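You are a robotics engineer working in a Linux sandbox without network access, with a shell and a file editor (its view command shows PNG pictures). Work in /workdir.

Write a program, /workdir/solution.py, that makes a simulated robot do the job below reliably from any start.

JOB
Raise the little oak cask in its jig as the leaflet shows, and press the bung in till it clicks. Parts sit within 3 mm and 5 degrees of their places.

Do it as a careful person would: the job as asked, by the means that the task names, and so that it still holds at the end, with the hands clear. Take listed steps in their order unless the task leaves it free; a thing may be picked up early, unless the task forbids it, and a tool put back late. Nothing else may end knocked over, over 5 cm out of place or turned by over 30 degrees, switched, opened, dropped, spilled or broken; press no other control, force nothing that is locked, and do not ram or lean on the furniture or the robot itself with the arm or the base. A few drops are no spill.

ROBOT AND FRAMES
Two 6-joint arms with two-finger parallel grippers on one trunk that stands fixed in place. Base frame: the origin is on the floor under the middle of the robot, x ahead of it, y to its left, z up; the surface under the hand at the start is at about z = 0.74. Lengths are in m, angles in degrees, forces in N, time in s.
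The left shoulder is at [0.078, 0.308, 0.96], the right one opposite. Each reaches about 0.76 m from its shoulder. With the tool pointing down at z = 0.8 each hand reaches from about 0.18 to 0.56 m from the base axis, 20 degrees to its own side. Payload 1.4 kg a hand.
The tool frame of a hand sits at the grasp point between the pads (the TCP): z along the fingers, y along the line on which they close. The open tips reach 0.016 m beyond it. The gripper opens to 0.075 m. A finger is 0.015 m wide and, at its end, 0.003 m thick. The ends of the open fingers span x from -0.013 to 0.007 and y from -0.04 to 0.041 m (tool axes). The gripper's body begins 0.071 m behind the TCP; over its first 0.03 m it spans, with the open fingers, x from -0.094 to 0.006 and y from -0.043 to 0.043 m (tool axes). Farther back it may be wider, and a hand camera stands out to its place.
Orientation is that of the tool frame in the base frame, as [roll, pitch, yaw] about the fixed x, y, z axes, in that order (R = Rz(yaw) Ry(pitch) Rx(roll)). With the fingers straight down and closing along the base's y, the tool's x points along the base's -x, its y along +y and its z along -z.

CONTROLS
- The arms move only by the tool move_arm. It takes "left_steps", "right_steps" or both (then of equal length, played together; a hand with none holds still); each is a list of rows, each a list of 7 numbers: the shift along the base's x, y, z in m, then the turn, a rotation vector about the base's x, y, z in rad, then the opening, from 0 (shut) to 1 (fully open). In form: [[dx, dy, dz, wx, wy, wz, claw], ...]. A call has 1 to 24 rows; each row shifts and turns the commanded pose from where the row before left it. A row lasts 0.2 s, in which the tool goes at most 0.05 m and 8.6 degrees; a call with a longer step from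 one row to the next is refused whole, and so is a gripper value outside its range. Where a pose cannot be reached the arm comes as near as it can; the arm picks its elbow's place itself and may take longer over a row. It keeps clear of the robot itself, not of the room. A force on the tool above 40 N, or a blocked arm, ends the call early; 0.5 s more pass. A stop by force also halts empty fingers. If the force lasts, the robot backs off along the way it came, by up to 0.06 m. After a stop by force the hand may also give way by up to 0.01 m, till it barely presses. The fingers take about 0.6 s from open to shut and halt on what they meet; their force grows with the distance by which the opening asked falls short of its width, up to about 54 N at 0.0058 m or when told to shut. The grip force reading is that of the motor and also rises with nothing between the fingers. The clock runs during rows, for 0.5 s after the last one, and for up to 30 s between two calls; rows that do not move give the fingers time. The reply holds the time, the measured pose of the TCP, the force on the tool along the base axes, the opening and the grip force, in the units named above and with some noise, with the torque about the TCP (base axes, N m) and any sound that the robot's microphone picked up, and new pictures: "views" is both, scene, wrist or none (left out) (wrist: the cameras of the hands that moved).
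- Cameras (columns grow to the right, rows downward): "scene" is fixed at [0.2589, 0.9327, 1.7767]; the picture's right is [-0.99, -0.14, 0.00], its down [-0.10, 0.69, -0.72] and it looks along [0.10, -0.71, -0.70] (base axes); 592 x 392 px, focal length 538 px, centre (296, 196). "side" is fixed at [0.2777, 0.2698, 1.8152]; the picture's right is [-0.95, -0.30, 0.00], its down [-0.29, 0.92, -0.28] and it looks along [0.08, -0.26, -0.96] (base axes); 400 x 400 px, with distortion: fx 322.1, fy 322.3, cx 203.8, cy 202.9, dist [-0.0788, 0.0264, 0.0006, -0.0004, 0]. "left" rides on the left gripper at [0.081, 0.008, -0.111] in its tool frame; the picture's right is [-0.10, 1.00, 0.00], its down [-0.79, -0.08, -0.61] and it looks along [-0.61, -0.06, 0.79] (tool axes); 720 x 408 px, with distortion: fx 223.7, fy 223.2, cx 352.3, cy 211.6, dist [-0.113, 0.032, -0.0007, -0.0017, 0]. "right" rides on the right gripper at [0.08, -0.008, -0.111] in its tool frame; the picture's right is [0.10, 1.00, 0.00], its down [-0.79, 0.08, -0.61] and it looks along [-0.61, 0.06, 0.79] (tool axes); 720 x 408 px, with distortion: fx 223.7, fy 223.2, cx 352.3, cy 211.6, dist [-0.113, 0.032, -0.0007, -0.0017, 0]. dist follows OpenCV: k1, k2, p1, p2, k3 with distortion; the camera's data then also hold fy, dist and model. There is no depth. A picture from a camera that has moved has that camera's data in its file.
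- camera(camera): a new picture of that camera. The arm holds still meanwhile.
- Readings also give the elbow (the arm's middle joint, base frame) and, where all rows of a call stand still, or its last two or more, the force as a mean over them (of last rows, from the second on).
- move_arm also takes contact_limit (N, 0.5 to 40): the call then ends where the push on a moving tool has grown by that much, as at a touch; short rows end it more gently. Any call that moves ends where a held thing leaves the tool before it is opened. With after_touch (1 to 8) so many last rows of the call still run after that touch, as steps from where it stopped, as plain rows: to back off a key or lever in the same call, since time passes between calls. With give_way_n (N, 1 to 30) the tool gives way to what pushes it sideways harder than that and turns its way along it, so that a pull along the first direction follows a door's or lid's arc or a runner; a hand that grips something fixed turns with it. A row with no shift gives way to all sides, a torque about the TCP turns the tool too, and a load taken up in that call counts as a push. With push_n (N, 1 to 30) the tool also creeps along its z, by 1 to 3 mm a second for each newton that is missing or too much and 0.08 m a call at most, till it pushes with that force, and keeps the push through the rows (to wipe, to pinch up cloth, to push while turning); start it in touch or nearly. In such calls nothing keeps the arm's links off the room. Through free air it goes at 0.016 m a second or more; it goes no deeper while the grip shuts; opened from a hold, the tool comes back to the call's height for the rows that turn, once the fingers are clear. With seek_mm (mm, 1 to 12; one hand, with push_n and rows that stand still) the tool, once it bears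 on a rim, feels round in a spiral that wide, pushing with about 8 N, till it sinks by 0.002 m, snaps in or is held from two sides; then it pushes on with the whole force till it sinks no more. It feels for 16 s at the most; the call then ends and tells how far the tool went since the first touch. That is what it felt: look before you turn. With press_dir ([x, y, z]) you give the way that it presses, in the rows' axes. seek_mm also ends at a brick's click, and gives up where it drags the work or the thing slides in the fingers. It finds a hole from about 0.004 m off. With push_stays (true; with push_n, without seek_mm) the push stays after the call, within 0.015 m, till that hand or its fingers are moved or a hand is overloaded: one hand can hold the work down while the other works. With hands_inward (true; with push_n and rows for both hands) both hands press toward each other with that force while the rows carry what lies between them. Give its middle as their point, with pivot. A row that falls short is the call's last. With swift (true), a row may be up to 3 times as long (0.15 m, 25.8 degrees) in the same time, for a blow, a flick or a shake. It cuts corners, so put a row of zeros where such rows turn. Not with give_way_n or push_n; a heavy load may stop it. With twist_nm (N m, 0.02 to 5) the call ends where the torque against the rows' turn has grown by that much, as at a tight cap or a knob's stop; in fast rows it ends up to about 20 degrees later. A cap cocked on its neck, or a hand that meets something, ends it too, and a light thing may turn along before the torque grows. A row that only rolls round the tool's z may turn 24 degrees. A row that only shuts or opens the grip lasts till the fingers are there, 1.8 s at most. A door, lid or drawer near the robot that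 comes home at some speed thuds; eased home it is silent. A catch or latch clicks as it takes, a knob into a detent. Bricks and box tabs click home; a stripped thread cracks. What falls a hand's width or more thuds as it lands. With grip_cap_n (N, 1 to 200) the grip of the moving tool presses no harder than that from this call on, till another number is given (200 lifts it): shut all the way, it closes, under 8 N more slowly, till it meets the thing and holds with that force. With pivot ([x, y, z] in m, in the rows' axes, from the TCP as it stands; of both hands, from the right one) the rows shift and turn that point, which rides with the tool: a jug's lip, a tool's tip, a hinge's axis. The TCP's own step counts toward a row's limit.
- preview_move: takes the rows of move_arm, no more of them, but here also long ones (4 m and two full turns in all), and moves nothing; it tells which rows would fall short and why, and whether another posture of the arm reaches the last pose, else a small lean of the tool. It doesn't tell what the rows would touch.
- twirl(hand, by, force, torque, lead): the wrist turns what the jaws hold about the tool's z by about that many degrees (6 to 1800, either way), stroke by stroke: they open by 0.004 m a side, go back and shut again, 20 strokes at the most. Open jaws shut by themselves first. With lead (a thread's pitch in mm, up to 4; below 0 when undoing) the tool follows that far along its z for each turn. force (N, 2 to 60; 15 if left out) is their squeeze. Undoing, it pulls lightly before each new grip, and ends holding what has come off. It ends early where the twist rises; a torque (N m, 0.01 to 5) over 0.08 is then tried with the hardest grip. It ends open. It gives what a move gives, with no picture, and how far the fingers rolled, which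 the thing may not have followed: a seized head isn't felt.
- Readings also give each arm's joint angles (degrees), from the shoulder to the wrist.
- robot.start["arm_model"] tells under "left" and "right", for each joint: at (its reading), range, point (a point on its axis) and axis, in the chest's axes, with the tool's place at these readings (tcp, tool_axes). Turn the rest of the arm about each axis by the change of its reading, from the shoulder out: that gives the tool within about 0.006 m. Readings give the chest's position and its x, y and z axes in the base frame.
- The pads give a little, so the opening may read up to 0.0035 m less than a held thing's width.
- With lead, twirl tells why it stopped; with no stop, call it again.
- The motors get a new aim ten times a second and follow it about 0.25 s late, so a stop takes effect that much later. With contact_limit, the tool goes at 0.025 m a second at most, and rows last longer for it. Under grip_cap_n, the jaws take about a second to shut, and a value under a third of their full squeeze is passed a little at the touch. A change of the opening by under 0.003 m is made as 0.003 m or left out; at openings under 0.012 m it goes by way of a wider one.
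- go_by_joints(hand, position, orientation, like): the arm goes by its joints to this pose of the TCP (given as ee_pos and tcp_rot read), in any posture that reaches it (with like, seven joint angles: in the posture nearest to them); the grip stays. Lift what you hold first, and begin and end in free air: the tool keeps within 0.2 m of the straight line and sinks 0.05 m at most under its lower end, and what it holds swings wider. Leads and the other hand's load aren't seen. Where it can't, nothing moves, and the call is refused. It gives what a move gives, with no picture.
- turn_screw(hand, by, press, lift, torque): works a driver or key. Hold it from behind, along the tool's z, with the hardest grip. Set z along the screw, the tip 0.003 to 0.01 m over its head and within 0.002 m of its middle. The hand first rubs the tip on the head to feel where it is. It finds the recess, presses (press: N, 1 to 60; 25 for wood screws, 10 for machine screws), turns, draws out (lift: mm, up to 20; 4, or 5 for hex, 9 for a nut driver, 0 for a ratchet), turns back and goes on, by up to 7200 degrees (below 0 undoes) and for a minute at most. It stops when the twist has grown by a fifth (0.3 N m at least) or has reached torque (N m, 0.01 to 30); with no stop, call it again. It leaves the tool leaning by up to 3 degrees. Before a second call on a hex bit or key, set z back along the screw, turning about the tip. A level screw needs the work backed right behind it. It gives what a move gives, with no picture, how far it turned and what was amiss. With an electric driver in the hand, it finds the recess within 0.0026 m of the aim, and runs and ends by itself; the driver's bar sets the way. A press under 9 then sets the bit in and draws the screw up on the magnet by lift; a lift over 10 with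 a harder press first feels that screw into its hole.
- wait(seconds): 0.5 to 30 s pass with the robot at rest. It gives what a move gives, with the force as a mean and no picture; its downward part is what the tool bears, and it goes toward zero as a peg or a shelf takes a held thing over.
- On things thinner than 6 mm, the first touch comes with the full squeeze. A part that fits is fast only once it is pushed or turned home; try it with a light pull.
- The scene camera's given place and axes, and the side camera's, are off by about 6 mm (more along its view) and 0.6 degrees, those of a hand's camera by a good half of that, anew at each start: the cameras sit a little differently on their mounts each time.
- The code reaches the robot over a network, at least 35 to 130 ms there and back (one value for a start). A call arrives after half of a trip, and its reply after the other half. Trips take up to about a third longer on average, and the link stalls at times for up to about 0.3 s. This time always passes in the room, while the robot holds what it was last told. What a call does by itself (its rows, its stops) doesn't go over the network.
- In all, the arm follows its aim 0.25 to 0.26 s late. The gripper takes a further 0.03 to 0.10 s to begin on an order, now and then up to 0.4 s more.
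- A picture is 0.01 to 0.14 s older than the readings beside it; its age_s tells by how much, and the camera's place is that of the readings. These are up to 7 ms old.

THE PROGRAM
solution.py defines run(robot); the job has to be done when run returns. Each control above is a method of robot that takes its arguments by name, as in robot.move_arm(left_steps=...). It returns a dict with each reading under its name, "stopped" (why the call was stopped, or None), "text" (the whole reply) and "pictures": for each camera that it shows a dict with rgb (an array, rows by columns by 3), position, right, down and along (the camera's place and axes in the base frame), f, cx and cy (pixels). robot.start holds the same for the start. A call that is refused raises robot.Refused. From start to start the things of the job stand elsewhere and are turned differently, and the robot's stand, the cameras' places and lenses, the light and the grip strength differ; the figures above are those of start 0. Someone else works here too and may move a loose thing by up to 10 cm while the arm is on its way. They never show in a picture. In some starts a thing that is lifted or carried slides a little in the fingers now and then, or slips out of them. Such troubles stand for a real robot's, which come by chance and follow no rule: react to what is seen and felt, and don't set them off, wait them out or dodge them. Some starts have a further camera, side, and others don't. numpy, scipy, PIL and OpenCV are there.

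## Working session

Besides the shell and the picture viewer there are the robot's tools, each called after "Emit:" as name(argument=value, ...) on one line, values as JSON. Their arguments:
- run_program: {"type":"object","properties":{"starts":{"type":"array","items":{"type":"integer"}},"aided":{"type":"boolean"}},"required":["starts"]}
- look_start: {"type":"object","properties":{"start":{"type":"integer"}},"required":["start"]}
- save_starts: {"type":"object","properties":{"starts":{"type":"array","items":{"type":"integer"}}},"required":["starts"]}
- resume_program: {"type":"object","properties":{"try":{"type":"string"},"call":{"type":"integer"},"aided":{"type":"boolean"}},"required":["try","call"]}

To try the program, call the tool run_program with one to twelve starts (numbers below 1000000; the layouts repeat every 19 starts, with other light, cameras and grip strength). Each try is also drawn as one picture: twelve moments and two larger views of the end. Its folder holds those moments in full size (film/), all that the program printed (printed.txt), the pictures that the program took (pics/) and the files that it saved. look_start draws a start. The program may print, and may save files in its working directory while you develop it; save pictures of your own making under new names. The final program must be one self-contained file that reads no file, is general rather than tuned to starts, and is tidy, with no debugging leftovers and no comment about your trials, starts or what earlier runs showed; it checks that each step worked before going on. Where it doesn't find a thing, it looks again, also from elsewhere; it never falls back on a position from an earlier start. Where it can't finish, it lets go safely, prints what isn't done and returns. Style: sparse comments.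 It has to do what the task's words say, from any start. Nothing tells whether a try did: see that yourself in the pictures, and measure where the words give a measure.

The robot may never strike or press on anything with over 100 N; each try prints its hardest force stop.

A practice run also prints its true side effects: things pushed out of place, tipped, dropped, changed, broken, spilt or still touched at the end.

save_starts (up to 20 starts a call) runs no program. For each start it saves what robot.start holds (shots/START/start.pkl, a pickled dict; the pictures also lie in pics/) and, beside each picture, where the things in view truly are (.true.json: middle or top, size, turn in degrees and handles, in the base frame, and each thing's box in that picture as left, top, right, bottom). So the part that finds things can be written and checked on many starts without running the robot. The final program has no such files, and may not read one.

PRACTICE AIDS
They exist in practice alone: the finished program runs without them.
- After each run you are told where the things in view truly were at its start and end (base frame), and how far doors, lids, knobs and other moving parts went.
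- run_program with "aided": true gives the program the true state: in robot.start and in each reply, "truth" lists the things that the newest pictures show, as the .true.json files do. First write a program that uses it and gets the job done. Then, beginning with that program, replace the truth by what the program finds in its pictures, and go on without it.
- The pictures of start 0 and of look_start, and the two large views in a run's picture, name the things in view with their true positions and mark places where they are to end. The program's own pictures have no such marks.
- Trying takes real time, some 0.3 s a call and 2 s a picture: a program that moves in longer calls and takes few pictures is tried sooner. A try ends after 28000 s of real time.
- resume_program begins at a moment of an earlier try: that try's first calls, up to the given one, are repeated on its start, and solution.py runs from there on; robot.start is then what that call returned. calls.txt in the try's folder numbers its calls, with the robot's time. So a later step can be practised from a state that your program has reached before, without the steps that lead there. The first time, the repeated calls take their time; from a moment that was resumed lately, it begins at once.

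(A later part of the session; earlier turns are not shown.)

```bash
cd /workdir && cat src/a_math.py src/b_chain.py src/c_arm.py
```

```text
from contextlib import suppress
from itertools import product

import cv2
import numpy as np
from scipy.optimize import linear_sum_assignment
from scipy.sparse.csgraph import dijkstra
from scipy.spatial import ConvexHull
from scipy.spatial.distance import cdist
from scipy.spatial.transform import Rotation as Rot

MM = 0.001
inv = np.linalg.inv
norm = np.linalg.norm


def pose(p=(0, 0, 0), R=np.eye(3)):
    T = np.zeros(np.broadcast_shapes(np.shape(p)[:-1], np.shape(R)[:-2]) + (4, 4))
    T[..., :3, :3], T[..., :3, 3], T[..., 3, 3] = R, p, 1
    return T


def turn(axis, deg):
    return Rot.from_euler(axis, deg, degrees=True).as_matrix()


def apply(T, X):
    return np.asarray(X) @ T[:3, :3].T + T[:3, 3]


def twist(v):
    return pose(v[..., :3], Rot.from_rotvec(v[..., 3:]).as_matrix())


def gap(A, B):
    """Shift and rotation vector, in the outer frame, that take pose A to pose B."""
    return np.r_[B[:3, 3] - A[:3, 3], Rot.from_matrix(B[:3, :3] @ A[:3, :3].T).as_rotvec()]


def nudge(T, v):
    return pose(T[..., :3, 3] + v[..., :3], Rot.from_rotvec(v[..., 3:]).as_matrix() @ T[..., :3, :3])


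def spread(shift_mm, turn_deg):
    return np.r_[np.broadcast_to(shift_mm, 3) * MM, np.radians(np.broadcast_to(turn_deg, 3))]


def raised(T, dz):
    return pose((0, 0, dz)) @ T


def downward(yaw, lean=0):
    """Tool axes with the fingers down, leaning towards the heading yaw."""
    return turn('yz', [180 - lean, yaw])


def wrap(deg):
    return (deg + 180) % 360 - 180


def polar(r, deg):
    return np.array([r * np.cos(np.radians(deg)), r * np.sin(np.radians(deg)), 0])


def box(*spans):
    """All combinations of the values."""
    return np.stack(np.meshgrid(*spans, indexing='ij'), -1).reshape(-1, len(spans))
class Chain:
    """Kinematics of one arm: a turntable, three parallel joints and a two-joint wrist."""
    USED = [0, 1, 3, 4, 5, 6]

    def __init__(self, model, chest):
        self.zero = np.array(model['at'])[self.USED]
        self.range = np.array(model['range'])[self.USED]
        self.point = apply(chest, np.array(model['point'])[self.USED])
        axis = np.array(model['axis'])[self.USED] @ chest[:3, :3].T
        self.axis = axis / norm(axis, axis=1)[:, None]
        self.tool = chest @ pose(model['tcp'], Rot.from_matrix(np.array(model['tool_axes']).T).as_matrix())
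        self.cross = np.cross(np.eye(3), self.axis[:, None])
        self.tool, self.point, self.axis = self.frames(np.array([0, 0, 90, 0, 90, 0]))
        self.zero = np.array([0., 0, 90, 0, 90, 0])
        self.cross = np.cross(np.eye(3), self.axis[:, None])
        p, a = self.point, self.axis
        wrist = p[4] + a[4] * ((p[5] - p[4]) @ a[4])
        self.wrist = apply(inv(self.tool), wrist)
        links = np.diff(np.vstack([p[1:4], wrist])[:, ::2], axis=0)
        self.length, self.slant = norm(links, axis=1), np.arctan2(*links.T)

    def frames(self, q):
        """Tool pose, and a point and the direction of each joint axis, for one posture or a stack of them."""
        angles = np.radians(q - self.zero)[..., None, None]
        R = np.eye(3) + np.sin(angles) * self.cross + (1 - np.cos(angles)) * (self.cross @ self.cross)
        links = pose(self.point - np.einsum('...kij,kj->...ki', R, self.point), R)
        for k in range(1, 6):
            links[..., k, :, :] = links[..., k - 1, :, :] @ links[..., k, :, :]
        points, axes = (np.einsum('...kij,kj->...ki', links[..., :3, :3], v) for v in (self.point, self.axis))
        return links[..., 5, :, :] @ self.tool, points + links[..., :3, 3], axes

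    def fk(self, q):
        return self.frames(q)[0]

    def jacobian(self, q, at=None):
        """Shift of a point that rides with the tool, and the tool's turn, for a degree of each joint."""
        T, points, axes = self.frames(q)
        return np.radians(np.hstack([np.cross(axes, (T[:3, 3] if at is None else at) - points), axes]).T)

    def ik(self, T):
        """Elbow-up joint angles for one pose or a stack of them; NaN beyond reach."""
        R = T[..., :3, :3]
        w = T[..., :3, 3] + R @ self.wrist - self.point[0]
        heading = np.arctan2(w[..., 1], w[..., 0])
        ahead = np.stack([np.cos(heading), np.sin(heading), 0 * heading], -1)
        side = np.cross([0, 0, 1], ahead)
        z = R[..., 2]
        pitch = np.arctan2((z * ahead).sum(-1), z[..., 2]) % (2 * np.pi)
        normal = ahead * np.cos(pitch)[..., None] - np.array([0, 0, 1]) * np.sin(pitch)[..., None]
        shoulder = self.point[1] - self.point[0]
        l1, l2, l3 = self.length
        x = np.hypot(w[..., 0], w[..., 1]) - shoulder[0] - l3 * np.sin(pitch)
        y = w[..., 2] - shoulder[2] - l3 * np.cos(pitch)
        c = (x * x + y * y - l1 * l1 - l2 * l2) / (2 * l1 * l2)
        bend = np.arccos(np.where(np.abs(c) < 1, c, np.nan))
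        upper = np.arctan2(x, y) - np.arctan2(l2 * np.sin(bend), l1 + l2 * np.cos(bend))
        q2 = upper - self.slant[0]
        q3 = upper + bend - self.slant[1] - q2
        hand = self.axis[0, 2]
        roll = np.arctan2(-(R[..., 1] * normal).sum(-1), (R[..., 0] * normal).sum(-1))
        q = [heading * hand, q2, q3, pitch - self.slant[2] - q2 - q3, -np.arcsin((z * side).sum(-1)) * hand, roll * hand]
        return np.degrees(np.stack(q, -1)) + self.zero

    def margin(self, q):
        """Degrees left to the nearest joint limit."""
        return np.nan_to_num(np.minimum(q - self.range[:, 0], self.range[:, 1] - q), nan=-99).min(-1)
OPEN = 0.075
MASSES = np.array([1.0, 0.45, 0.4, 0.6])
# For each joint, in degrees and degrees per N m of load: its lag in motion, the kick that frees it, and its droop.
FRICTION = np.array([(0.33, 0.46, 0.49, 0.51, 0.55, 0.54), (0, 0.11, 0.09, 0.65, 1.36, 0)])
STICTION = np.array([(0.35, -0.2, 0.8, 1.0, 1.15, 1.1), (0, 0.3, 0.2, 1.0, 2.4, 0)])
DROOP = np.array([0, 0.04, 0.07, 0.11, 0.9, 0])
# Its free play, how far it goes for a degree of kick beyond that, and the scatter of such a step.
PLAY = np.array([0.175, 0.075, 0.01, 0.03, 0.1, 0.07])
GAIN = np.array([1, 0.7, 0.6, 0.5, 0.57, 0.57])
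SCATTER = np.array([0.1, 0.13, 0.25, 0.14, 0.07, 0.08])
# Bending the elbow while the tool stays nearly where it is; a small error in the aim goes a long way here.
FOLD = np.array([0, -0.5, 1, -0.5, 0, 0])


class Halted(Exception):
    """The robot ended a call early."""


class Arm:
    """One arm, driven in joint space so that the joints' friction and play can be made up for."""

    def __init__(self, robot, name):
        self.robot, self.name = robot, name
        self.chain = Chain(robot.start['arm_model'][name], pose(robot.start['chest position']))
        self.aim, self.misfits = self.reading(robot.start), []
        self.q = self.motor = self.angles(robot.start)
        self.reply, self.width, self.opening = robot.start, robot.start[name + '_width'], OPEN
        self.lag, self.kick, self.fold = np.zeros((2, 6)), np.zeros((2, 6)), 0
        self.heard, self.lost = '', False

    def reading(self, reply):
        return pose(reply[self.name + '_ee_pos'], turn('xyz', reply[self.name + '_tcp_rot']))

    def angles(self, reply):
        """The motors' angles, refined by the reading of the tool's pose."""
        q, noise = np.array(reply[self.name + '_joint angles'])[Chain.USED], spread(0.17, 0.04)
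        miss, J = gap(self.chain.fk(q), self.reading(reply)), self.chain.jacobian(q) / noise[:, None]
        self.misfits.append(miss * [1, 1, 1, 0, 0, 0])
        self.bias = np.mean(self.misfits, 0)
        return q + np.linalg.solve(J.T @ J + np.eye(6) / 0.035 ** 2, J.T @ ((miss - self.bias) / noise))

    def read(self, reply):
        self.reply, self.width = reply, reply[self.name + '_width']
        self.heard += reply.get('heard') or ''
        self.lost |= 'left the tool' in (reply['stopped'] or '')
        before, self.motor = self.motor, self.angles(reply)
        moved = np.where(np.abs(self.motor - before) > 0.08, self.motor - before, 0)
        self.q = self.motor + np.clip(self.q - before - moved, -PLAY, PLAY)

    def call(self, rows, **options):
        rows = [[*np.array(v, float).tolist(), float(self.opening / OPEN)] for v in rows]
        self.read(self.robot.move_arm(**{self.name + '_steps': rows}, **options))
        if self.reply['stopped'] or 'now the measured' in self.reply['text']:
            self.aim = self.reading(self.reply)
            raise Halted(self.reply['stopped'] or 'a pose was out of reach')

    def send(self, aims, **options):
        rows = []
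        aims = np.clip(aims, *(self.chain.range + (0.3, -0.3)).T)
        aims[:, 2] = np.maximum(aims[:, 2], 22)
        for T in nudge(self.chain.fk(aims), self.bias):
            v = gap(self.aim, T)
            n = int(max(norm(v[:3]) / 0.048, norm(v[3:]) / 0.145)) + 1
            rows += [v / n] * n
            self.aim = T
        for part in np.array_split(rows, (len(rows) + 23) // 24):
            self.call(part, **options)

    def torque(self, q):
        """Rough torque of the arm's own weight about each joint."""
        T, p, axes = self.chain.frames(q)
        wrist = apply(T, self.chain.wrist)
        middles = np.array([(p[2] + p[3]) / 2, (p[3] + wrist) / 2, wrist, apply(T, (-0.04, 0, -0.1))])
        carried = np.arange(6)[:, None] <= np.arange(2, 6)
        levers = ((middles - p[:, None]) * (MASSES * carried)[..., None]).sum(1)
        return (np.cross(levers, (0, 0, -9.81)) * axes).sum(1)

    def lead(self, q, way=0, table=FRICTION):
        """How far the aim has to be ahead of each motor to move it this way, or to leave it at ease."""
        load = self.torque(q)
        return way * (table[0] + table[1] * np.abs(load)) - DROOP * load

    def follow(self, path, rest=3, **options):
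        """Goes along joint angles, one for each row, leading every joint by its lag."""
        aims, last, begun, way = [], self.q, self.q, np.zeros(6)
        for q in path:
            now = np.where(np.abs(q - last) > 0.02, np.sign(q - last), way)
            begun, way = np.where(now == way, begun, last), now
            side = (way > 0).astype(int), np.arange(6)
            lead = self.lead(q, way) + np.where(way == 0, self.motor - self.q, way * PLAY + self.lag[side])
            aims += [q + lead] if aims else [last + lead, q + lead]
            last = q
        self.send(aims + aims[-1:] * rest, **options)
        moved = (self.motor - begun) * way > 0.5
        self.q = np.where(moved, self.motor - way * PLAY, self.q)
        if rest and np.abs(last - self.q).max() < 1.2:
            self.lag[side] += 0.06 * moved * (last - self.q)

    def tap(self, change):
        """Small steps of some joints, each by a kick that lasts one row."""
        way, before = np.sign(change), self.motor
        side = (way > 0).astype(int), np.arange(6)
        goal = np.where(way == 0, before, self.q + change + way * PLAY)
        size = np.abs(goal - before)
        kick, rest = before + self.lead(goal, way, STICTION) + way * (size / GAIN + self.kick[side]), goal + self.lead(goal)
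        rest[0] = kick[0]
        self.send(np.array([kick, rest, rest]) + self.fold * FOLD)
        jump = (self.motor - goal)[2]
        self.fold = np.clip(0.6 * self.fold - 0.8 * jump * (abs(jump) > 0.6 + size[2]), -2.5, 2.5)
        self.kick *= 0.98
        self.kick[side] += np.abs(way) * np.clip(0.5 * (size - (self.motor - before) * way), -0.15, 0.15)
        self.kick = np.clip(self.kick, -0.4, 0.7)

    def relax(self):
        self.send([self.motor + self.lead(self.motor)])

    def fingers(self, opening, **options):
        self.opening = min(opening, OPEN)
        self.call(np.zeros((2, 6)), **options)

    def clicked(self):
        return 'snap' in self.heard or 'click' in self.heard

    def photo(self):
        self.call(np.zeros((1, 6)), views='wrist')
        return Picture(self.reply['pictures'][self.name])
```

```bash
cd /workdir && cat src/d_mesh.py src/e_kit.py
```

```text
TABLE_Z = 0.74
TABLE, GREEN, OAK, CHAR, BLACK, STEEL, RED, FINGER, HIDDEN = range(9)
# Log colour of each material against the table's, and how much darker its upright faces are.
COLOUR = np.array([(0, 0, 0), (-0.76, -0.44, -0.38), (-0.04, -0.16, -0.3), (-1.0, -1.05, -1.1), (-1.02, -1.04, -1.04),
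                   (-0.07, 0.04, 0.26), (-0.18, -0.8, -0.72), (-1.1, -1.1, -1.1), (0, 0, 0)])
SHADE = np.outer([0, 0.34, 0.5, 0.2, 0.39, 0.53, 0.55, 0, 0], [0.85, 0.95, 1.25])
BACKDROPS = np.array([(0, 0, 0), (0, 0, 0), (0.1, 0.2, 0.4), (-0.85, -0.8, -0.6), (-0.85, -0.8, -0.6)])
CONTRAST = np.array([(1, 1, 1), (8, -8, 0), (3, 3, -6)])


class Mesh:
    """Closed triangle mesh that knows which two faces meet at each edge."""

    def __init__(self, *pieces, creases=True):
        starts = np.cumsum([0] + [len(p[0]) for p in pieces])
        self.V = np.vstack([p[0] for p in pieces])
        self.F = np.vstack([p[1] + s for p, s in zip(pieces, starts)])
        self.stuff = np.concatenate([p[2] for p in pieces])
        a, b, c = self.V[self.F.T]
        n = np.cross(b - a, c - a)
        self.N = n / (norm(n, axis=1)[:, None] + 1e-15)
        faces = {}
        for i, f in enumerate(self.F.tolist()):
            for k in range(3):
                faces.setdefault(tuple(sorted((f[k], f[k - 1]))), []).append(i)
        faces = {e: f for e, f in faces.items() if len(f) == 2}
        self.E, self.EF = np.array(list(faces)), np.array(list(faces.values()))
        sharp, border = np.einsum('ij,ij->i', *self.N[self.EF.T]) < 0.85, np.ptp(self.stuff[self.EF], axis=1) > 0
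        self.drawn = border | (sharp & creases)
        a, b = self.V[self.E[sharp | border].T]
        dots = np.vstack([a + (b - a) * t for t in np.linspace(0, 1, 13)])
        dots = dots[np.argsort(-dots[:, 2], kind='stable')]
        self.dots = dots[np.unique((dots / 0.006).round(), axis=0, return_index=True)[1]]


def ears(outline):
    """Triangles that fill a flat, possibly concave outline."""
    P = outline - outline.mean(0)
    normal = np.cross(P, np.roll(P, -1, 0)).sum(0)
    left, out = list(range(len(P))), []

    def area(a, b, c):
        return np.cross(P[b] - P[a], P[c] - P[a]) @ normal

    while len(left) > 3:
        corners = [(left[i - 2], left[i - 1], left[i]) for i in range(len(left))]
        free = [(a, b, c) for a, b, c in corners if area(a, b, c) > 1e-16 and not any(
            min(area(a, b, k), area(b, c, k), area(c, a, k)) > -1e-16 for k in left if k not in (a, b, c))]
        out.append(min(free or corners, key=lambda t: norm(P[t[0]] - P[t[2]])))
        left.remove(out[-1][1])
    return out + [tuple(left)]


def loft(rings, stuff, ring=False):
    """Skin over a stack of outlines, closed into a ring or by a cap at both ends."""
    rings = np.array(rings, float)
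    n, m = rings.shape[:2]
    stuff = np.broadcast_to(stuff, m)
    F, S = [], []
    for i in range(n if ring else n - 1):
        for k in range(m):
            a, b = i * m + k, i * m + (k + 1) % m
            c, d = (i + 1) % n * m + (k + 1) % m, (i + 1) % n * m + k
            F += [(a, b, c), (a, c, d)]
            S += [stuff[k]] * 2
    if not ring:
        for a, b, c in ears(rings[0]):
            F += [(a, c, b), tuple((n - 1) * m + np.array([a, b, c]))]
            S += [stuff[0]] * 2
    V, F = rings.reshape(-1, 3), np.array(F)
    if np.linalg.det(V[F] - V.mean(0)).sum() < 0:
        F = F[:, ::-1]
    return V, F, np.array(S)


def lathe(profile, stuff, n=48):
    a = np.arange(n) * 2 * np.pi / n
    return loft([[(r * np.cos(t), r * np.sin(t), z) for r, z in profile] for t in a], stuff, ring=True)


def moved(piece, T):
    return apply(T, piece[0]), piece[1], piece[2]


class Lens:
    def __init__(self, pic):
        self.f = np.array([pic['f'], pic.get('fy', pic['f'])])
        self.c = np.array([pic['cx'], pic['cy']])
        self.k = np.array(pic.get('dist', [0] * 5), float)
        self.size = np.array(pic['rgb'].shape[1::-1])

    def pixels(self, X):
        z = np.maximum(X[..., 2], 1e-3)
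        x, y = X[..., 0] / z, X[..., 1] / z
        k1, k2, p1, p2, k3 = self.k
        r = x * x + y * y
        g = 1 + r * (k1 + r * (k2 + r * k3))
        return np.stack([x * g + 2 * p1 * x * y + p2 * (r + 2 * x * x),
                         y * g + 2 * p2 * x * y + p1 * (r + 2 * y * y)], -1) * self.f + self.c

    def rays(self, uv):
        uv = np.array(uv, float).reshape(-1, 1, 2)
        K = np.array([[self.f[0], 0, self.c[0]], [0, self.f[1], self.c[1]], [0, 0, 1]])
        n = cv2.undistortPointsIter(uv, K, self.k, None, None, (1, 25, 0)) if len(uv) else uv
        return np.c_[n.reshape(-1, 2), np.ones(len(n))]

    def inside(self, uv, margin):
        return np.all((uv > margin) & (uv < self.size - 1 - margin), -1)


def camera_pose(pic):
    axes = np.array([pic['right'], pic['down'], pic['along']], float).T
    return pose(pic['position'], Rot.from_matrix(axes).as_matrix())


class Scene:
    """Meshes at their poses, as one camera sees them."""

    def __init__(self, lens, camera, placed):
        self.lens, self.camera, self.placed, self.front = lens, camera, [], []
        faces = []
        for i, (mesh, T) in enumerate(placed):
            C = inv(camera) @ T
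            front = np.einsum('ij,ij->i', mesh.N, inv(C)[:3, 3] - mesh.V[mesh.F[:, 0]]) > 0
            P = apply(C, mesh.V)[mesh.F]
            keep = front & (P[..., 2].min(1) > 0.008) & (np.abs(np.linalg.det(P)) > 1e-15)
            faces.append((P[keep], mesh.stuff[keep], mesh.N[keep] @ T[2, :3], np.full(keep.sum(), i)))
            self.placed.append((mesh, C))
            self.front.append(front)
        P, stuff, up, owner = map(np.concatenate, zip(*faces))
        self.stuff, self.up, self.owner = np.r_[stuff, TABLE], np.r_[up, 1], np.r_[owner, -1]
        flat = (P[..., :2] / P[..., 2:]).astype('f4')
        self.low, self.high = flat.min(1), flat.max(1)
        self.solve = inv(P.transpose(0, 2, 1))

    def cast(self, rays):
        """Depth at which each ray (z = 1) first meets a face, and that face; -1 is the background."""
        depth, face = np.full(len(rays), np.inf), np.full(len(rays), -1)
        order = np.argsort(rays[:, 0])
        for part in np.array_split(order, len(order) // 150 + 1) if len(order) else []:
            xy = rays[part, :2].astype('f4')
            near = np.flatnonzero(((self.high >= xy.min(0)) & (self.low <= xy.max(0))).all(1))
            (x, y), lo, hi = xy.T[:, :, None], self.low[near], self.high[near]
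            i, j = np.nonzero((x >= lo[:, 0]) & (x <= hi[:, 0]) & (y >= lo[:, 1]) & (y <= hi[:, 1]))
            i, j = part[i], near[j]
            w = np.einsum('nij,nj->ni', self.solve[j], rays[i])
            hit = w.min(1) >= 0
            z = 1 / w[hit].sum(1)
            far_first = np.argsort(-z)
            i = i[hit][far_first]
            depth[i], face[i] = z[far_first], j[hit][far_first]
        return depth, face

    def outline(self, index, spacing=3.0):
        """Points on the visible edges of one mesh, with the step in colour to be expected across each."""
        mesh, C = self.placed[index]
        front = self.front[index][mesh.EF]
        edges = np.flatnonzero((front[:, 0] != front[:, 1]) | (front.all(1) & mesh.drawn))
        ends = apply(C, mesh.V[mesh.E[edges]])
        uv = self.lens.pixels(ends)
        ok = (ends[..., 2].min(1) > 0.015) & self.lens.inside(uv, -80).all(1)
        edges, uv = edges[ok], uv[ok]
        length = np.r_[0, np.cumsum(norm(uv[:, 1] - uv[:, 0], axis=1))]
        at = np.arange(spacing / 2, length[-1], spacing)
        k = np.searchsorted(length, at) - 1
        edge, t = edges[k], ((at - length[k]) / (length[k + 1] - length[k]))[:, None]
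        a, b = mesh.V[mesh.E[edge].T]
        X = a + (b - a) * t
        P = apply(C, X)
        uv = self.lens.pixels(P)
        d = self.lens.pixels(apply(C, X + (b - a) * 0.01)) - uv
        normal = d[:, ::-1] * [1, -1] / (norm(d, axis=1)[:, None] + 1e-12)
        ok = self.lens.inside(uv, 4)
        ok[ok] = self.cast(P[ok] / P[ok, 2:])[0] > P[ok, 2] - 4e-4
        rise = apply(self.camera, P)[:, 2] - self.camera[2, 3]
        high = self.camera[2, 3] + rise - TABLE_Z > -0.07 * rise / norm(P, axis=1)
        out = select(dict(X=X, uv=uv, normal=normal, high=high, edge=edge, t=t), ok)
        beside = out['uv'][:, None] + out['normal'][:, None] * np.array([[-2.6], [-0.7], [0.7], [2.6]])
        face = self.cast(self.lens.rays(beside))[1].reshape(-1, 4)
        stuff = self.stuff[face]
        shade = SHADE[stuff] * (np.maximum(self.up[face], -0.2)[..., None] - 1)
        backdrop = ((stuff == TABLE) & out['high'][:, None])[..., None]
        colours = np.array([COLOUR[stuff] + shade * dim + backdrop * behind
                            for dim, behind in zip((1, 0.2, 0.6, 1, 0.2), BACKDROPS)])
        steps = np.einsum('k,vnkc->nvc', [-0.8, -0.2, 0.2, 0.8], colours)
        share = np.einsum('nkc,nc->nk', np.diff(colours[0], axis=1), steps[:, 0])
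        rival = np.abs(share[:, ::2]).max(1)
        steps = steps @ CONTRAST.T
        out['step'], out['lone'], out['border'] = steps[:, 0], share[:, 1] > 2 * rival, stuff[:, 1] != stuff[:, 2]
        mirrored = steps[:, :1] * np.where((stuff == BLACK).any(1)[:, None, None], (1, 0, 0), 1)
        steps = np.concatenate([steps, mirrored], 1)
        out['steps'] = np.where(norm(steps, axis=2, keepdims=True) > 0.7, steps, steps[:, :1])
        clear = (share[:, 1] > 0.8 * rival) & (norm(out['step'], axis=1) > 0.7)
        return select(out, clear & (stuff != HIDDEN).all(1))


def select(points, keep):
    return {k: v[keep] for k, v in points.items()}


def sample(image, uv):
    uv = uv.astype('f4')
    return cv2.remap(image, uv[..., 0], uv[..., 1], cv2.INTER_LINEAR, borderMode=cv2.BORDER_REPLICATE)


def likeness(seen, expected):
    """How well steps in colour match the expected ones, from 0 to 1."""
    size = norm(expected, axis=-1)
    along = (seen * expected).sum(-1) / size
    astray = np.sqrt(np.maximum((seen * seen).sum(-1) - along ** 2, 0))
    return np.clip((along - 0.6 * astray) / (0.6 * size), 0, 1)


class Picture:
    def __init__(self, pic):
        self.lens = Lens(pic)
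        self.rgb = cv2.GaussianBlur(pic['rgb'].astype('f4'), (0, 0), 0.6)
        self.tone = np.log(self.rgb + 12) @ CONTRAST.T.astype('f4')

    def edges(self, points, reach):
        """Offset along each point's normal to the edge that suits it best, and how well it does."""
        offsets = np.arange(-np.ceil(reach) - 2, np.ceil(reach) + 2.1, 0.5)
        n = points['normal'][:, None]
        uv = points['uv'][:, None] + n * offsets[:, None]
        rgb = sum(sample(self.rgb, uv + n[..., ::-1] * [s, -s]) for s in (-1, 0, 1)) / 3
        tone = np.log(rgb + 12) @ CONTRAST.T
        suits = likeness((tone[:, 8:] - tone[:, :-8])[:, None], points['steps'][:, :, None]).max(1)
        slope = rgb[:, 2:] - rgb[:, :-2]
        step = rgb[:, 8:] - rgb[:, :-8]
        step /= norm(step, axis=2, keepdims=True) + 1e-6
        a, b, c = ((slope[:, k:slope.shape[1] - 6 + k] * step).sum(2) for k in (2, 3, 4))
        merit = ((b >= a) & (b > c)) * suits * np.sqrt(np.maximum(b, 0)) * np.exp(-(offsets[4:-4] / reach) ** 2)
        k = np.arange(len(merit)), merit.argmax(1)
        fine = 0.25 * (a[k] - c[k]) / np.minimum(a[k] - 2 * b[k] + c[k], -1e-6)
        return offsets[4:-4][k[1]] + np.clip(fine, -0.5, 0.5), suits[k] * (merit[k] > 0)
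JIG_HEIGHT, STAVE_HEIGHT, RING, PITCH, RACK_FLOOR = np.array([16, 140, 47, 56, 8]) * MM


def round_thing(profile, stuff, n=48):
    return lathe(np.array(profile) * MM, stuff, n)


def prism(outline, ys, stuff):
    return loft([[(x * MM, y * MM, z * MM) for x, z in outline] for y in ys], stuff)


def jig_mesh():
    post = [(73, 0), (73, 46), (64, 46), (60.4, 40), (60.4, 36), (58, 36), (58, 12), (55.4, 6), (55.4, 0)]
    posts = [moved(prism(post, (-6, 6), GREEN), pose(R=turn('z', a))) for a in range(45, 360, 90)]
    plate = [(0.1, -4), (15.5, -4), (16.4, 0), (78, 0), (78, -15.8), (0.1, -15.8)]
    return Mesh(round_thing(plate, GREEN, 64), *posts)


def rack_piece(count):
    half = count * 28 + 3.4
    channel = [(-18.8, 0), (18.8, 0), (18.8, 49.3), (8.4, 49.3), (8.4, 8), (-8.4, 8), (-8.4, 49.3), (-18.8, 49.3)]
    return prism(channel, np.linspace(-half, half, 2 * count), GREEN)


def rack_slots(count):
    return [pose((0.0013, (k - (count - 1) / 2) * PITCH, RACK_FLOOR), turn('z', 180)) for k in range(count)]


def stave_piece():
    """The origin is the middle of the foot; x points out of the cask."""
    half = [(0, 51, 2), (8, 51, 0), (15.8, 51, 0), (15.85, 53.4, 0), (33, 55.8, 0), (50, 56.2, 0), (50.05, 58.4, 0)]
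    levels = half + [(70, 59.7, 0)] + [(140 - z, outer, inset) for z, outer, inset in half[::-1]]
    rings = []
    for z, outer, inset in levels:
        arcs = [(r, a * (19.9 - np.degrees(inset / r))) for r, way in ((outer, 1), (42.7, -1))
                for a in way * np.linspace(-1, 1, 5)]
        rings.append([polar(r * MM, a) + (-RING, 0, z * MM) for r, a in arcs])
    return loft(rings, [OAK] * 5 + [CHAR] * 4 + [OAK])


def hoop_mesh(radius, height, stuff):
    return Mesh(round_thing([(radius - 1.7, 0), (radius, 0), (radius, height), (radius - 1.7, height)], stuff))


def finger_outline(width):
    # Rows: height, back edge, front edge, inner face, outer face.
    levels = np.array([(16, -3.8, 7, 0.1, 2.7), (4, -13.8, 7.2, 0, 4.5), (-15, -30, 7.6, 0.8, 8.3),
                       (-35, -47.4, 8, 1.7, 16.4), (-57, -86, 8.4, 2.6, 24.9)]) * MM
    return np.array([[(a, i, z), (b, i, z), (b, o, z), (a, o, z)] for z, a, b, i, o in levels]) + (0, width / 2, 0)


def hand_mesh(width):
    finger = finger_outline(width) - (0.0014, 0, 0.0023)
    body = [[(x, y * (0.032 + max(width / 2, 0.025)), z) for x, y in [(-0.094, -1), (0.013, -1), (0.013, 1), (-0.094, 1)]]
            for z in (-0.13, -0.052)]
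    return Mesh(loft(finger, FINGER), loft(finger * (1, -1, 1), FINGER), loft(body, HIDDEN))


MESH = {
    'jig': jig_mesh(),
    'stave': Mesh(stave_piece(), creases=False),
    'long rack': Mesh(rack_piece(5)),
    'short rack': Mesh(rack_piece(4)),
    'small hoop': hoop_mesh(54, 16, BLACK),
    'large hoop': hoop_mesh(59, 14, STEEL),
    'bottom': Mesh(round_thing([(0.1, 0), (14, 0), (14, 8.5), (42, 8.5), (42, 18), (39.3, 20.7), (0.1, 20.7)], OAK),
                   prism([(-7.8, 20.7), (7.8, 20.7), (7.8, 34), (-7.8, 34)], (-31.6, 31.6), OAK)),
    'head': Mesh(round_thing([(11.6, 0), (39.3, 0), (42, 2.7), (42, 8), (52.5, 8), (52.5, 13.6), (51.2, 15.1),
                              (19.7, 15.1), (19.7, 29), (11.6, 29)], OAK)),
    'bung': Mesh(round_thing([(0.1, 0), (8.5, 0), (11.2, 8), (11.2, 15), (13.9, 15), (13.9, 27.6), (0.1, 27.6)], RED, 24)),
}
SLOTS = {'long rack': rack_slots(5), 'short rack': rack_slots(4)}
STOCKED = Mesh(rack_piece(4), *[moved(stave_piece(), T) for T in rack_slots(4)])
```

```bash
cd /workdir && cat src/f_track.py src/g_hand.py src/h_room.py
```

```text
def at_origin(p):
    """Turns a shift and turn about the point p into the same motion about the origin."""
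    A = np.eye(6)
    A[:3, 3:] = np.cross(p, np.eye(3)).T
    return A


def both(R):
    return np.kron(np.eye(2), R)


class Filter:
    """Everything that is estimated, as one vector with its covariance."""

    def __init__(self):
        self.x, self.P = np.zeros(0), np.zeros((0, 0))

    def add(self, sigma):
        n, k = len(self.x), len(sigma)
        self.x, self.P = np.pad(self.x, (0, k)), np.pad(self.P, (0, k))
        self.reset(slice(n, n + k), sigma)
        return slice(n, n + k)

    def reset(self, at, sigma, follows=0):
        """Begins some values anew; their errors may follow those of the others."""
        A = np.eye(len(self.x))
        A[at] = follows
        self.x[at], self.P = 0, A @ self.P @ A.T
        self.loosen(at, sigma)

    def loosen(self, at, sigma):
        self.P[at, at] += np.diag(np.square(sigma))

    def fade(self, at, keep, sigma):
        self.x[at] *= keep
        self.P[at] *= keep[:, None]
        self.P[:, at] *= keep
        self.loosen(at, sigma * np.sqrt(1 - keep ** 2))


class Thing:
    """A part or fixture. Its pose is kept in the frame of what carries it: a hand, the jig or else the room."""

    def __init__(self, est, kind, T, sigma):
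        self.est, self.kind, self.mesh = est, kind, MESH[kind]
        self.rest, self.carrier, self.play, self.at = T, None, None, est.add(sigma)
        self.seen, self.shown = 0.0, 0

    @property
    def held(self):
        return isinstance(self.carrier, Arm)

    @property
    def frame(self):
        return self.carrier.T if self.carrier else np.eye(4)

    @property
    def local(self):
        return nudge(self.rest, self.est.x[self.at])

    @property
    def T(self):
        return self.frame @ self.local

    def put(self, T, sigma, carrier=None, follows=None):
        """Sets the pose; its error may follow the motion of something in the room."""
        A = 0 if follows is None else inv(at_origin(T[:3, 3])) @ follows
        self.carrier, self.play = carrier, None
        self.rest = inv(self.frame) @ T
        self.est.reset(self.at, sigma, A)

    def seat(self, T, play, carrier):
        """Takes it to lie in a seat, which it can leave only by the given play."""
        self.put(T, play, carrier)
        self.play = play

    def shake(self, sigma):
        """Allows for its having moved: about its origin, or while it is held about the pads and the tool's axes."""
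        B = at_origin(-self.local[:3, 3] * self.held) * sigma
        self.est.P[self.at, self.at] += B @ B.T

    def stir(self):
        """Allows for what it may have done between two pictures."""
        if self.play is not None:
            self.est.fade(self.at, np.full(6, 0.9), self.play)
        else:
            self.shake(spread(0.15, 0.3) if self.held else spread([0.4, 0.4, 0.1], 0.3))

    def motion(self):
        J = self.carrier.motion() if self.carrier else np.zeros((6, len(self.est.x)))
        J[:, self.at] = at_origin(self.T[:3, 3]) @ both(self.frame[:3, :3])
        return J


class Fingers:
    kind = 'fingers'

    def __init__(self, hand):
        self.mesh, self.T, self.motion = hand_mesh(hand.width), hand.tool(), hand.motion


def pixel_gradient(lens, camera, points, T):
    """How far each edge point moves along its normal for a small motion of its body."""
    X = apply(T, points['X'])
    P = apply(inv(camera), X)
    uv = lens.pixels(P)
    G = np.stack([((lens.pixels(P + 1e-6 * e) - uv) * points['normal']).sum(1) for e in camera[:3, :3]], 1) / 1e-6
    return np.c_[G, np.cross(X, G)], ((uv - points['uv']) * points['normal']).sum(1)


def suit(tone, uv, normal, step, beside):
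    return likeness(sample(tone, uv + beside * normal) - sample(tone, uv - beside * normal), step).mean(-1)


def hunt(picture, camera, mesh, start, half, step=0.003, few=50):
    """The best shift of a mesh on a level plane, up to half each way, and how well it suits the picture there."""
    points = Scene(picture.lens, camera, [(mesh, start)]).outline(0)
    if len(points['X']) < 12:
        return 0.0, start
    points = select(points, np.linspace(0, len(points['X']) - 1, few).astype(int))
    span = np.arange(-half, half + step / 2, step)
    shifts = box(span, span, [0])
    X = apply(inv(camera) @ start, points['X']) + (shifts @ camera[:3, :3])[:, None]
    merit = suit(picture.tone, picture.lens.pixels(X.astype('f4')), points['normal'], points['step'], 2)
    return merit.max(), pose(shifts[merit.argmax()]) @ start


def search(est, hand, picture, things, others=()):
    """Moves the estimate, as far as the first thing's place is in doubt, to where the edges suit the picture best."""
    camera, rng = hand.camera(), np.random.default_rng(0)
    scene = Scene(picture.lens, camera, [(b.mesh, b.T) for b in list(things) + list(others)])
    motions = [thing.motion() - hand.camera_motion() for thing in things]
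    w, U = np.linalg.eigh(motions[0] @ est.P @ motions[0].T)
    basis = est.P @ motions[0].T @ U / np.sqrt(w + 1e-12)
    found = []
    for i, (thing, J) in enumerate(zip(things, motions)):
        points = scene.outline(i, 4.0)
        X = apply(thing.T, points['X'])
        shifts = [J[:3] @ b + np.cross(J[3:] @ b, X) for b in basis.T]
        found.append((apply(inv(camera), X), np.stack(shifts, 1) @ camera[:3, :3], points['normal'], points['step']))
    X, shifts, normal, step = map(np.concatenate, zip(*found))
    if len(X) < 10:
        return 0.0
    tries, width = np.zeros((1, 6)), 1.3
    for count, beside, few in ((3000, 4, 120), (1200, 3, 200), (600, 2, 300), (300, 1.5, 300)):
        k = slice(None, None, len(X) // few + 1)
        tries = np.r_[tries, tries[rng.integers(len(tries), size=count)] + width * rng.normal(size=(count, 6))]
        uv = picture.lens.pixels(X[k] + np.tensordot(tries, shifts[k], (1, 1)))
        tone = cv2.GaussianBlur(picture.tone, (0, 0), beside / 3)
        merit = suit(tone, uv, normal[k], step[k], beside) - 0.002 * (tries ** 2).sum(1)
        tries, width = tries[np.argsort(-merit)[:count // 60]], width * 0.35
    est.x = est.x + basis @ tries[0]
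    return merit.max()


def align(est, hand, picture, things, others=(), rough=False):
    """Corrects the estimate so that the things' edges lie on the picture's; the others only hide them."""
    x0, P = est.x.copy(), est.P
    if rough:
        search(est, hand, picture, things, others)
    for limit in (7, 4, 2.5, 2):
        bodies = list(things) + list(others)
        camera = hand.camera()
        scene = Scene(picture.lens, camera, [(b.mesh, b.T) for b in bodies])
        found, widest = [], 0
        for i, thing in enumerate(things):
            points = scene.outline(i)
            thing.points, thing.shown, thing.seen = points, len(points['X']), 0.0
            if thing.shown > 5:
                J = thing.motion() - hand.camera_motion()
                G = pixel_gradient(picture.lens, camera, points, thing.T)[0]
                doubt = np.sqrt(np.percentile(np.einsum('ni,ij,nj->n', G, J @ P @ J.T, G), 80))
                reach = min(limit, 2 + 2.5 * doubt)
                offset, suits = picture.edges(points, reach)
                thing.seen = np.average(np.minimum(2 * suits, 1) * (np.abs(offset) < 1.3), weights=points['border'] + 0.1)
                found.append((thing, J, G, offset, suits * np.where(points['lone'], 1, 0.3), reach))
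        step, total = np.zeros(len(x0)), np.zeros_like(P)
        for scale in (0.7, 0.4, 0.3):
            total, pull = np.zeros_like(P), np.zeros(len(x0))
            for thing, J, G, offset, weight, reach in found:
                w = weight / (1 + ((offset - G @ (J @ step)) / (scale * reach)) ** 2) ** 2 / (0.5 + 0.15 * reach) ** 2
                A = at_origin(thing.T[:3, 3]) * spread(0.12, 0.1)
                H = G.T @ (G * w[:, None])
                soften = inv(np.eye(6) + H @ A @ A.T)
                total += J.T @ soften @ H @ J
                pull += J.T @ soften @ G.T @ (w * offset)
            step = np.linalg.solve(np.eye(len(x0)) + P @ total, P @ pull + x0 - est.x)
        est.x = est.x + step
    after = np.linalg.solve(np.eye(len(x0)) + P @ total, P)
    est.P = (after + after.T) / 2
SAG = np.array([0, 0.04, 0, 0.22, 0.18, 0])
LONGEST_TAP = np.array([1, 0.8, 0.9, 1, 1.2, 1.5])
STIFFNESS, LONGEST_LEAD = np.radians([80, 80, 80, 10, 10, 10]), 10.5
SLOP = np.array([0.09, 0.07, 0.07, 0.1, 0.08, 0.1])


class Hand(Arm):
    """An arm whose true place is learnt from its camera: joint offsets, sag, its stand and the camera's seat."""

    def __init__(self, robot, name, est):
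        super().__init__(robot, name)
        self.est, self.held = est, None
        self.mount = inv(self.aim) @ camera_pose(robot.start['pictures'][name])
        self.offset, self.sag, self.slop, self.stand, self.tip, self.seat = (est.add(np.array(sigma)) for sigma in (
            [0.6, 0.9, 0.6, 3, 1.5, 3], [0, 0.04, 0.06, 0.15, 0.12, 0], SLOP,
            spread([13, 4, 5], [0.3, 0.8, 0]), spread(1, 0), spread(2.6, 0.3)))
        cube = apply(self.mount, box((-0.012, 0.012), (-0.012, 0.012), (-0.024, 0)))
        self.body = BODY + [Solid(cube)]

    def read(self, reply):
        before = self.motor
        super().read(reply)
        moved = np.maximum(np.abs(self.motor - before) - 0.1, 0)
        self.est.fade(self.slop, np.exp(-moved / 15 - moved.sum() / 60 - 0.01), SLOP)

    def errors(self):
        """What is to be added to the joint angles, and the poses that go before and after the chain."""
        x, foot = self.est.x, pose(self.chain.point[0])
        angles = x[self.offset] + x[self.slop] + (SAG + x[self.sag]) * self.torque(self.q)
        return angles, foot @ twist(x[self.stand]) @ inv(foot), twist(x[self.tip])

    def tool(self, q=None):
        angles, before, after = self.errors()
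        return before @ self.chain.fk((self.q if q is None else q) + angles) @ after

    T = property(tool)

    def solve(self, T):
        angles, before, after = self.errors()
        return self.chain.ik(inv(before) @ T @ inv(after)) - angles

    def camera(self):
        return self.tool() @ self.mount @ twist(self.est.x[self.seat])

    def motion(self):
        """How the tool moves with each estimated value."""
        J, T = np.zeros((6, len(self.est.x))), self.tool()
        angles, before, _ = self.errors()
        joints = at_origin(before[:3, 3]) @ both(before[:3, :3]) @ self.chain.jacobian(self.q + angles, np.zeros(3))
        J[:, self.offset] = J[:, self.slop] = joints
        J[:, self.sag] = joints * self.torque(self.q)
        J[:, self.stand], J[:, self.tip] = at_origin(self.chain.point[0]), at_origin(T[:3, 3]) @ both(T[:3, :3])
        return J

    def camera_motion(self):
        J, T = self.motion(), self.camera()
        J[:, self.seat] = at_origin(T[:3, 3]) @ both(T[:3, :3])
        return J

    def through(self, *poses, step=0.008, **options):
        """Goes along straight lines from pose to pose, in rows of about that length."""
        path = []
        for a, b in zip((self.tool(),) + poses, poses):
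            v = gap(a, b)
            path += list(self.solve(nudge(a, v * eased(int(max(norm(v[:3]) / step, norm(v[3:]) / 0.04)) + 2)[:, None])))
        if self.chain.margin(np.array(path)).min() < 0.3:
            raise Halted('a pose was out of reach')
        self.follow(path, **options)

    def rise(self, height):
        """Goes straight up, tipping the tool away from the shoulder as far as the arm's reach calls for."""
        side = np.cross(self.T[:3, 3] - self.chain.point[0], (0, 0, 1))
        tools = nudge(raised(self.T, height), np.outer(np.radians(range(0, 25, 2)), np.r_[0, 0, 0, side / norm(side)]))
        q = self.solve(tools)
        self.through(tools[np.argmax((self.chain.margin(q) > 1) & (q[:, 2] > 28))])

    def bear(self, at, force):
        """Presses straight down at a point: the shoulder drives, and the other joints only take their share."""
        angles, before, _ = self.errors()
        lever = np.degrees(-self.chain.jacobian(self.q + angles, apply(inv(before), at))[2])
        lead = self.lead(self.motor, np.eye(6)[1] * (force > 0)) + force * lever / STIFFNESS
        self.send([self.motor + np.clip(lead, -LONGEST_LEAD, LONGEST_LEAD)] * 3)

    def trim(self, goal, weights, at=np.eye(4), tries=7):
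        """Taps the joints till the weighted miss of a frame that rides with the tool is below one.

        Returns the number of taps.
        """
        choices = (np.arange(1, 64)[:, None] >> np.arange(6)) & 1
        for taps in range(tries):
            miss = gap(self.T @ at, goal)
            if norm(miss[:3]) > 0.014 or norm(miss[3:]) > np.radians(4):
                self.through(goal @ inv(at))
                return taps + 1
            miss = weights @ miss
            J = weights @ self.chain.jacobian(self.q, (self.chain.fk(self.q) @ at)[:3, 3])
            A = J * choices[:, None]
            steps = np.linalg.solve(A.transpose(0, 2, 1) @ A + 0.2 * np.eye(6), (miss @ A)[..., None])[..., 0]
            scatter = choices * (SCATTER + 0.15 * np.abs(steps)) * norm(J, axis=0)
            left = norm(miss - steps @ J.T, axis=1)
            cost = np.where(left < 0.75 * norm(miss), left ** 2 + 0.5 * (scatter ** 2).sum(1), np.inf)
            if norm(miss) < 1 or cost.min() == np.inf:
                return taps
            step = steps[cost.argmin()] * choices[cost.argmin()]
            self.tap(step / max(np.abs(step / LONGEST_TAP).max(), 1))
        return tries


def eased(count):
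    t = np.linspace(0, 1, count + 1)[1:]
    return 0.5 * t + 0.5 * t * t * (3 - 2 * t)
class Solid:
    """A convex piece of the hand or of what it holds, in the tool's frame."""

    def __init__(self, points):
        hull = ConvexHull(points)
        self.corners = hull.points[hull.vertices]
        self.planes = np.unique(hull.equations.round(5), axis=0).astype('f4')
        self.middle = self.corners.mean(0)
        self.size = norm(self.corners - self.middle, axis=1).max()

    def distance(self, tools, points, far, floor):
        """How far it is from the floor and from the points at each pose of the tool; below zero it cuts them."""
        out = np.minimum((tools[:, 2, :3] @ self.corners.T).min(1) + tools[:, 2, 3] - floor, far)
        middle = tools[:, :3, :3] @ self.middle + tools[:, :3, 3]
        i, j = np.nonzero(cdist(middle, points) < self.size + far)
        local = np.einsum('nab,na->nb', tools[i, :3, :3], points[j] - tools[i, :3, 3])
        np.minimum.at(out, i, (local @ self.planes[:, :3].T + self.planes[:, 3]).max(1))
        return out


def finger_solids(width, first=0):
    outline = finger_outline(width)
    return [Solid(outline[a:b].reshape(-1, 3) * (1, side, 1)) for a, b in [(0, 3), (2, 4), (3, 5)][first:]
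            for side in (1, -1)]


BODY = [Solid(box(*np.array(spans) * MM)) for spans in [
    ((-94, 13), (-57, 57), (-105, -57)), ((-82, -6), (-40, 40), (-215, -105)), ((-10, 88), (-14, 14), (-127, -111))]]


def crust(things):
    """Points on the things, about 5 mm apart, for the hand to keep clear of."""
    points = np.vstack([apply(t.T, t.mesh.dots) for t in things] + [np.zeros((1, 3))])
    return points[points[:, 2] > TABLE_Z + 0.006]


def clearance(solids, tools, points, far=0.03, floor=TABLE_Z):
    tools = np.reshape(tools, (-1, 4, 4))
    return np.min([s.distance(tools, points, far, floor) for s in solids], 0)


def skeleton(chain, q):
    """Points along the forearm, the hand and its camera."""
    T, joints, _ = chain.frames(q)
    ends = [joints[..., 2, :], joints[..., 3, :]] + [T[..., :3, :3] @ p + T[..., :3, 3] for p in np.array(
        [(-0.044, 0, -0.19), (-0.044, 0, -0.08), (0, 0, -0.02), (0.05, 0, -0.118)])]
    return np.stack([a + (b - a) * t for a, b in zip(ends, ends[1:]) for t in (0.25, 0.5, 0.75, 1)], -2)


def between(a, b, step):
    n = int(np.ceil(np.abs(b - a).max() / step)) + 1
    return a + (b - a) * np.linspace(0, 1, n + 1)[1:, None]
```

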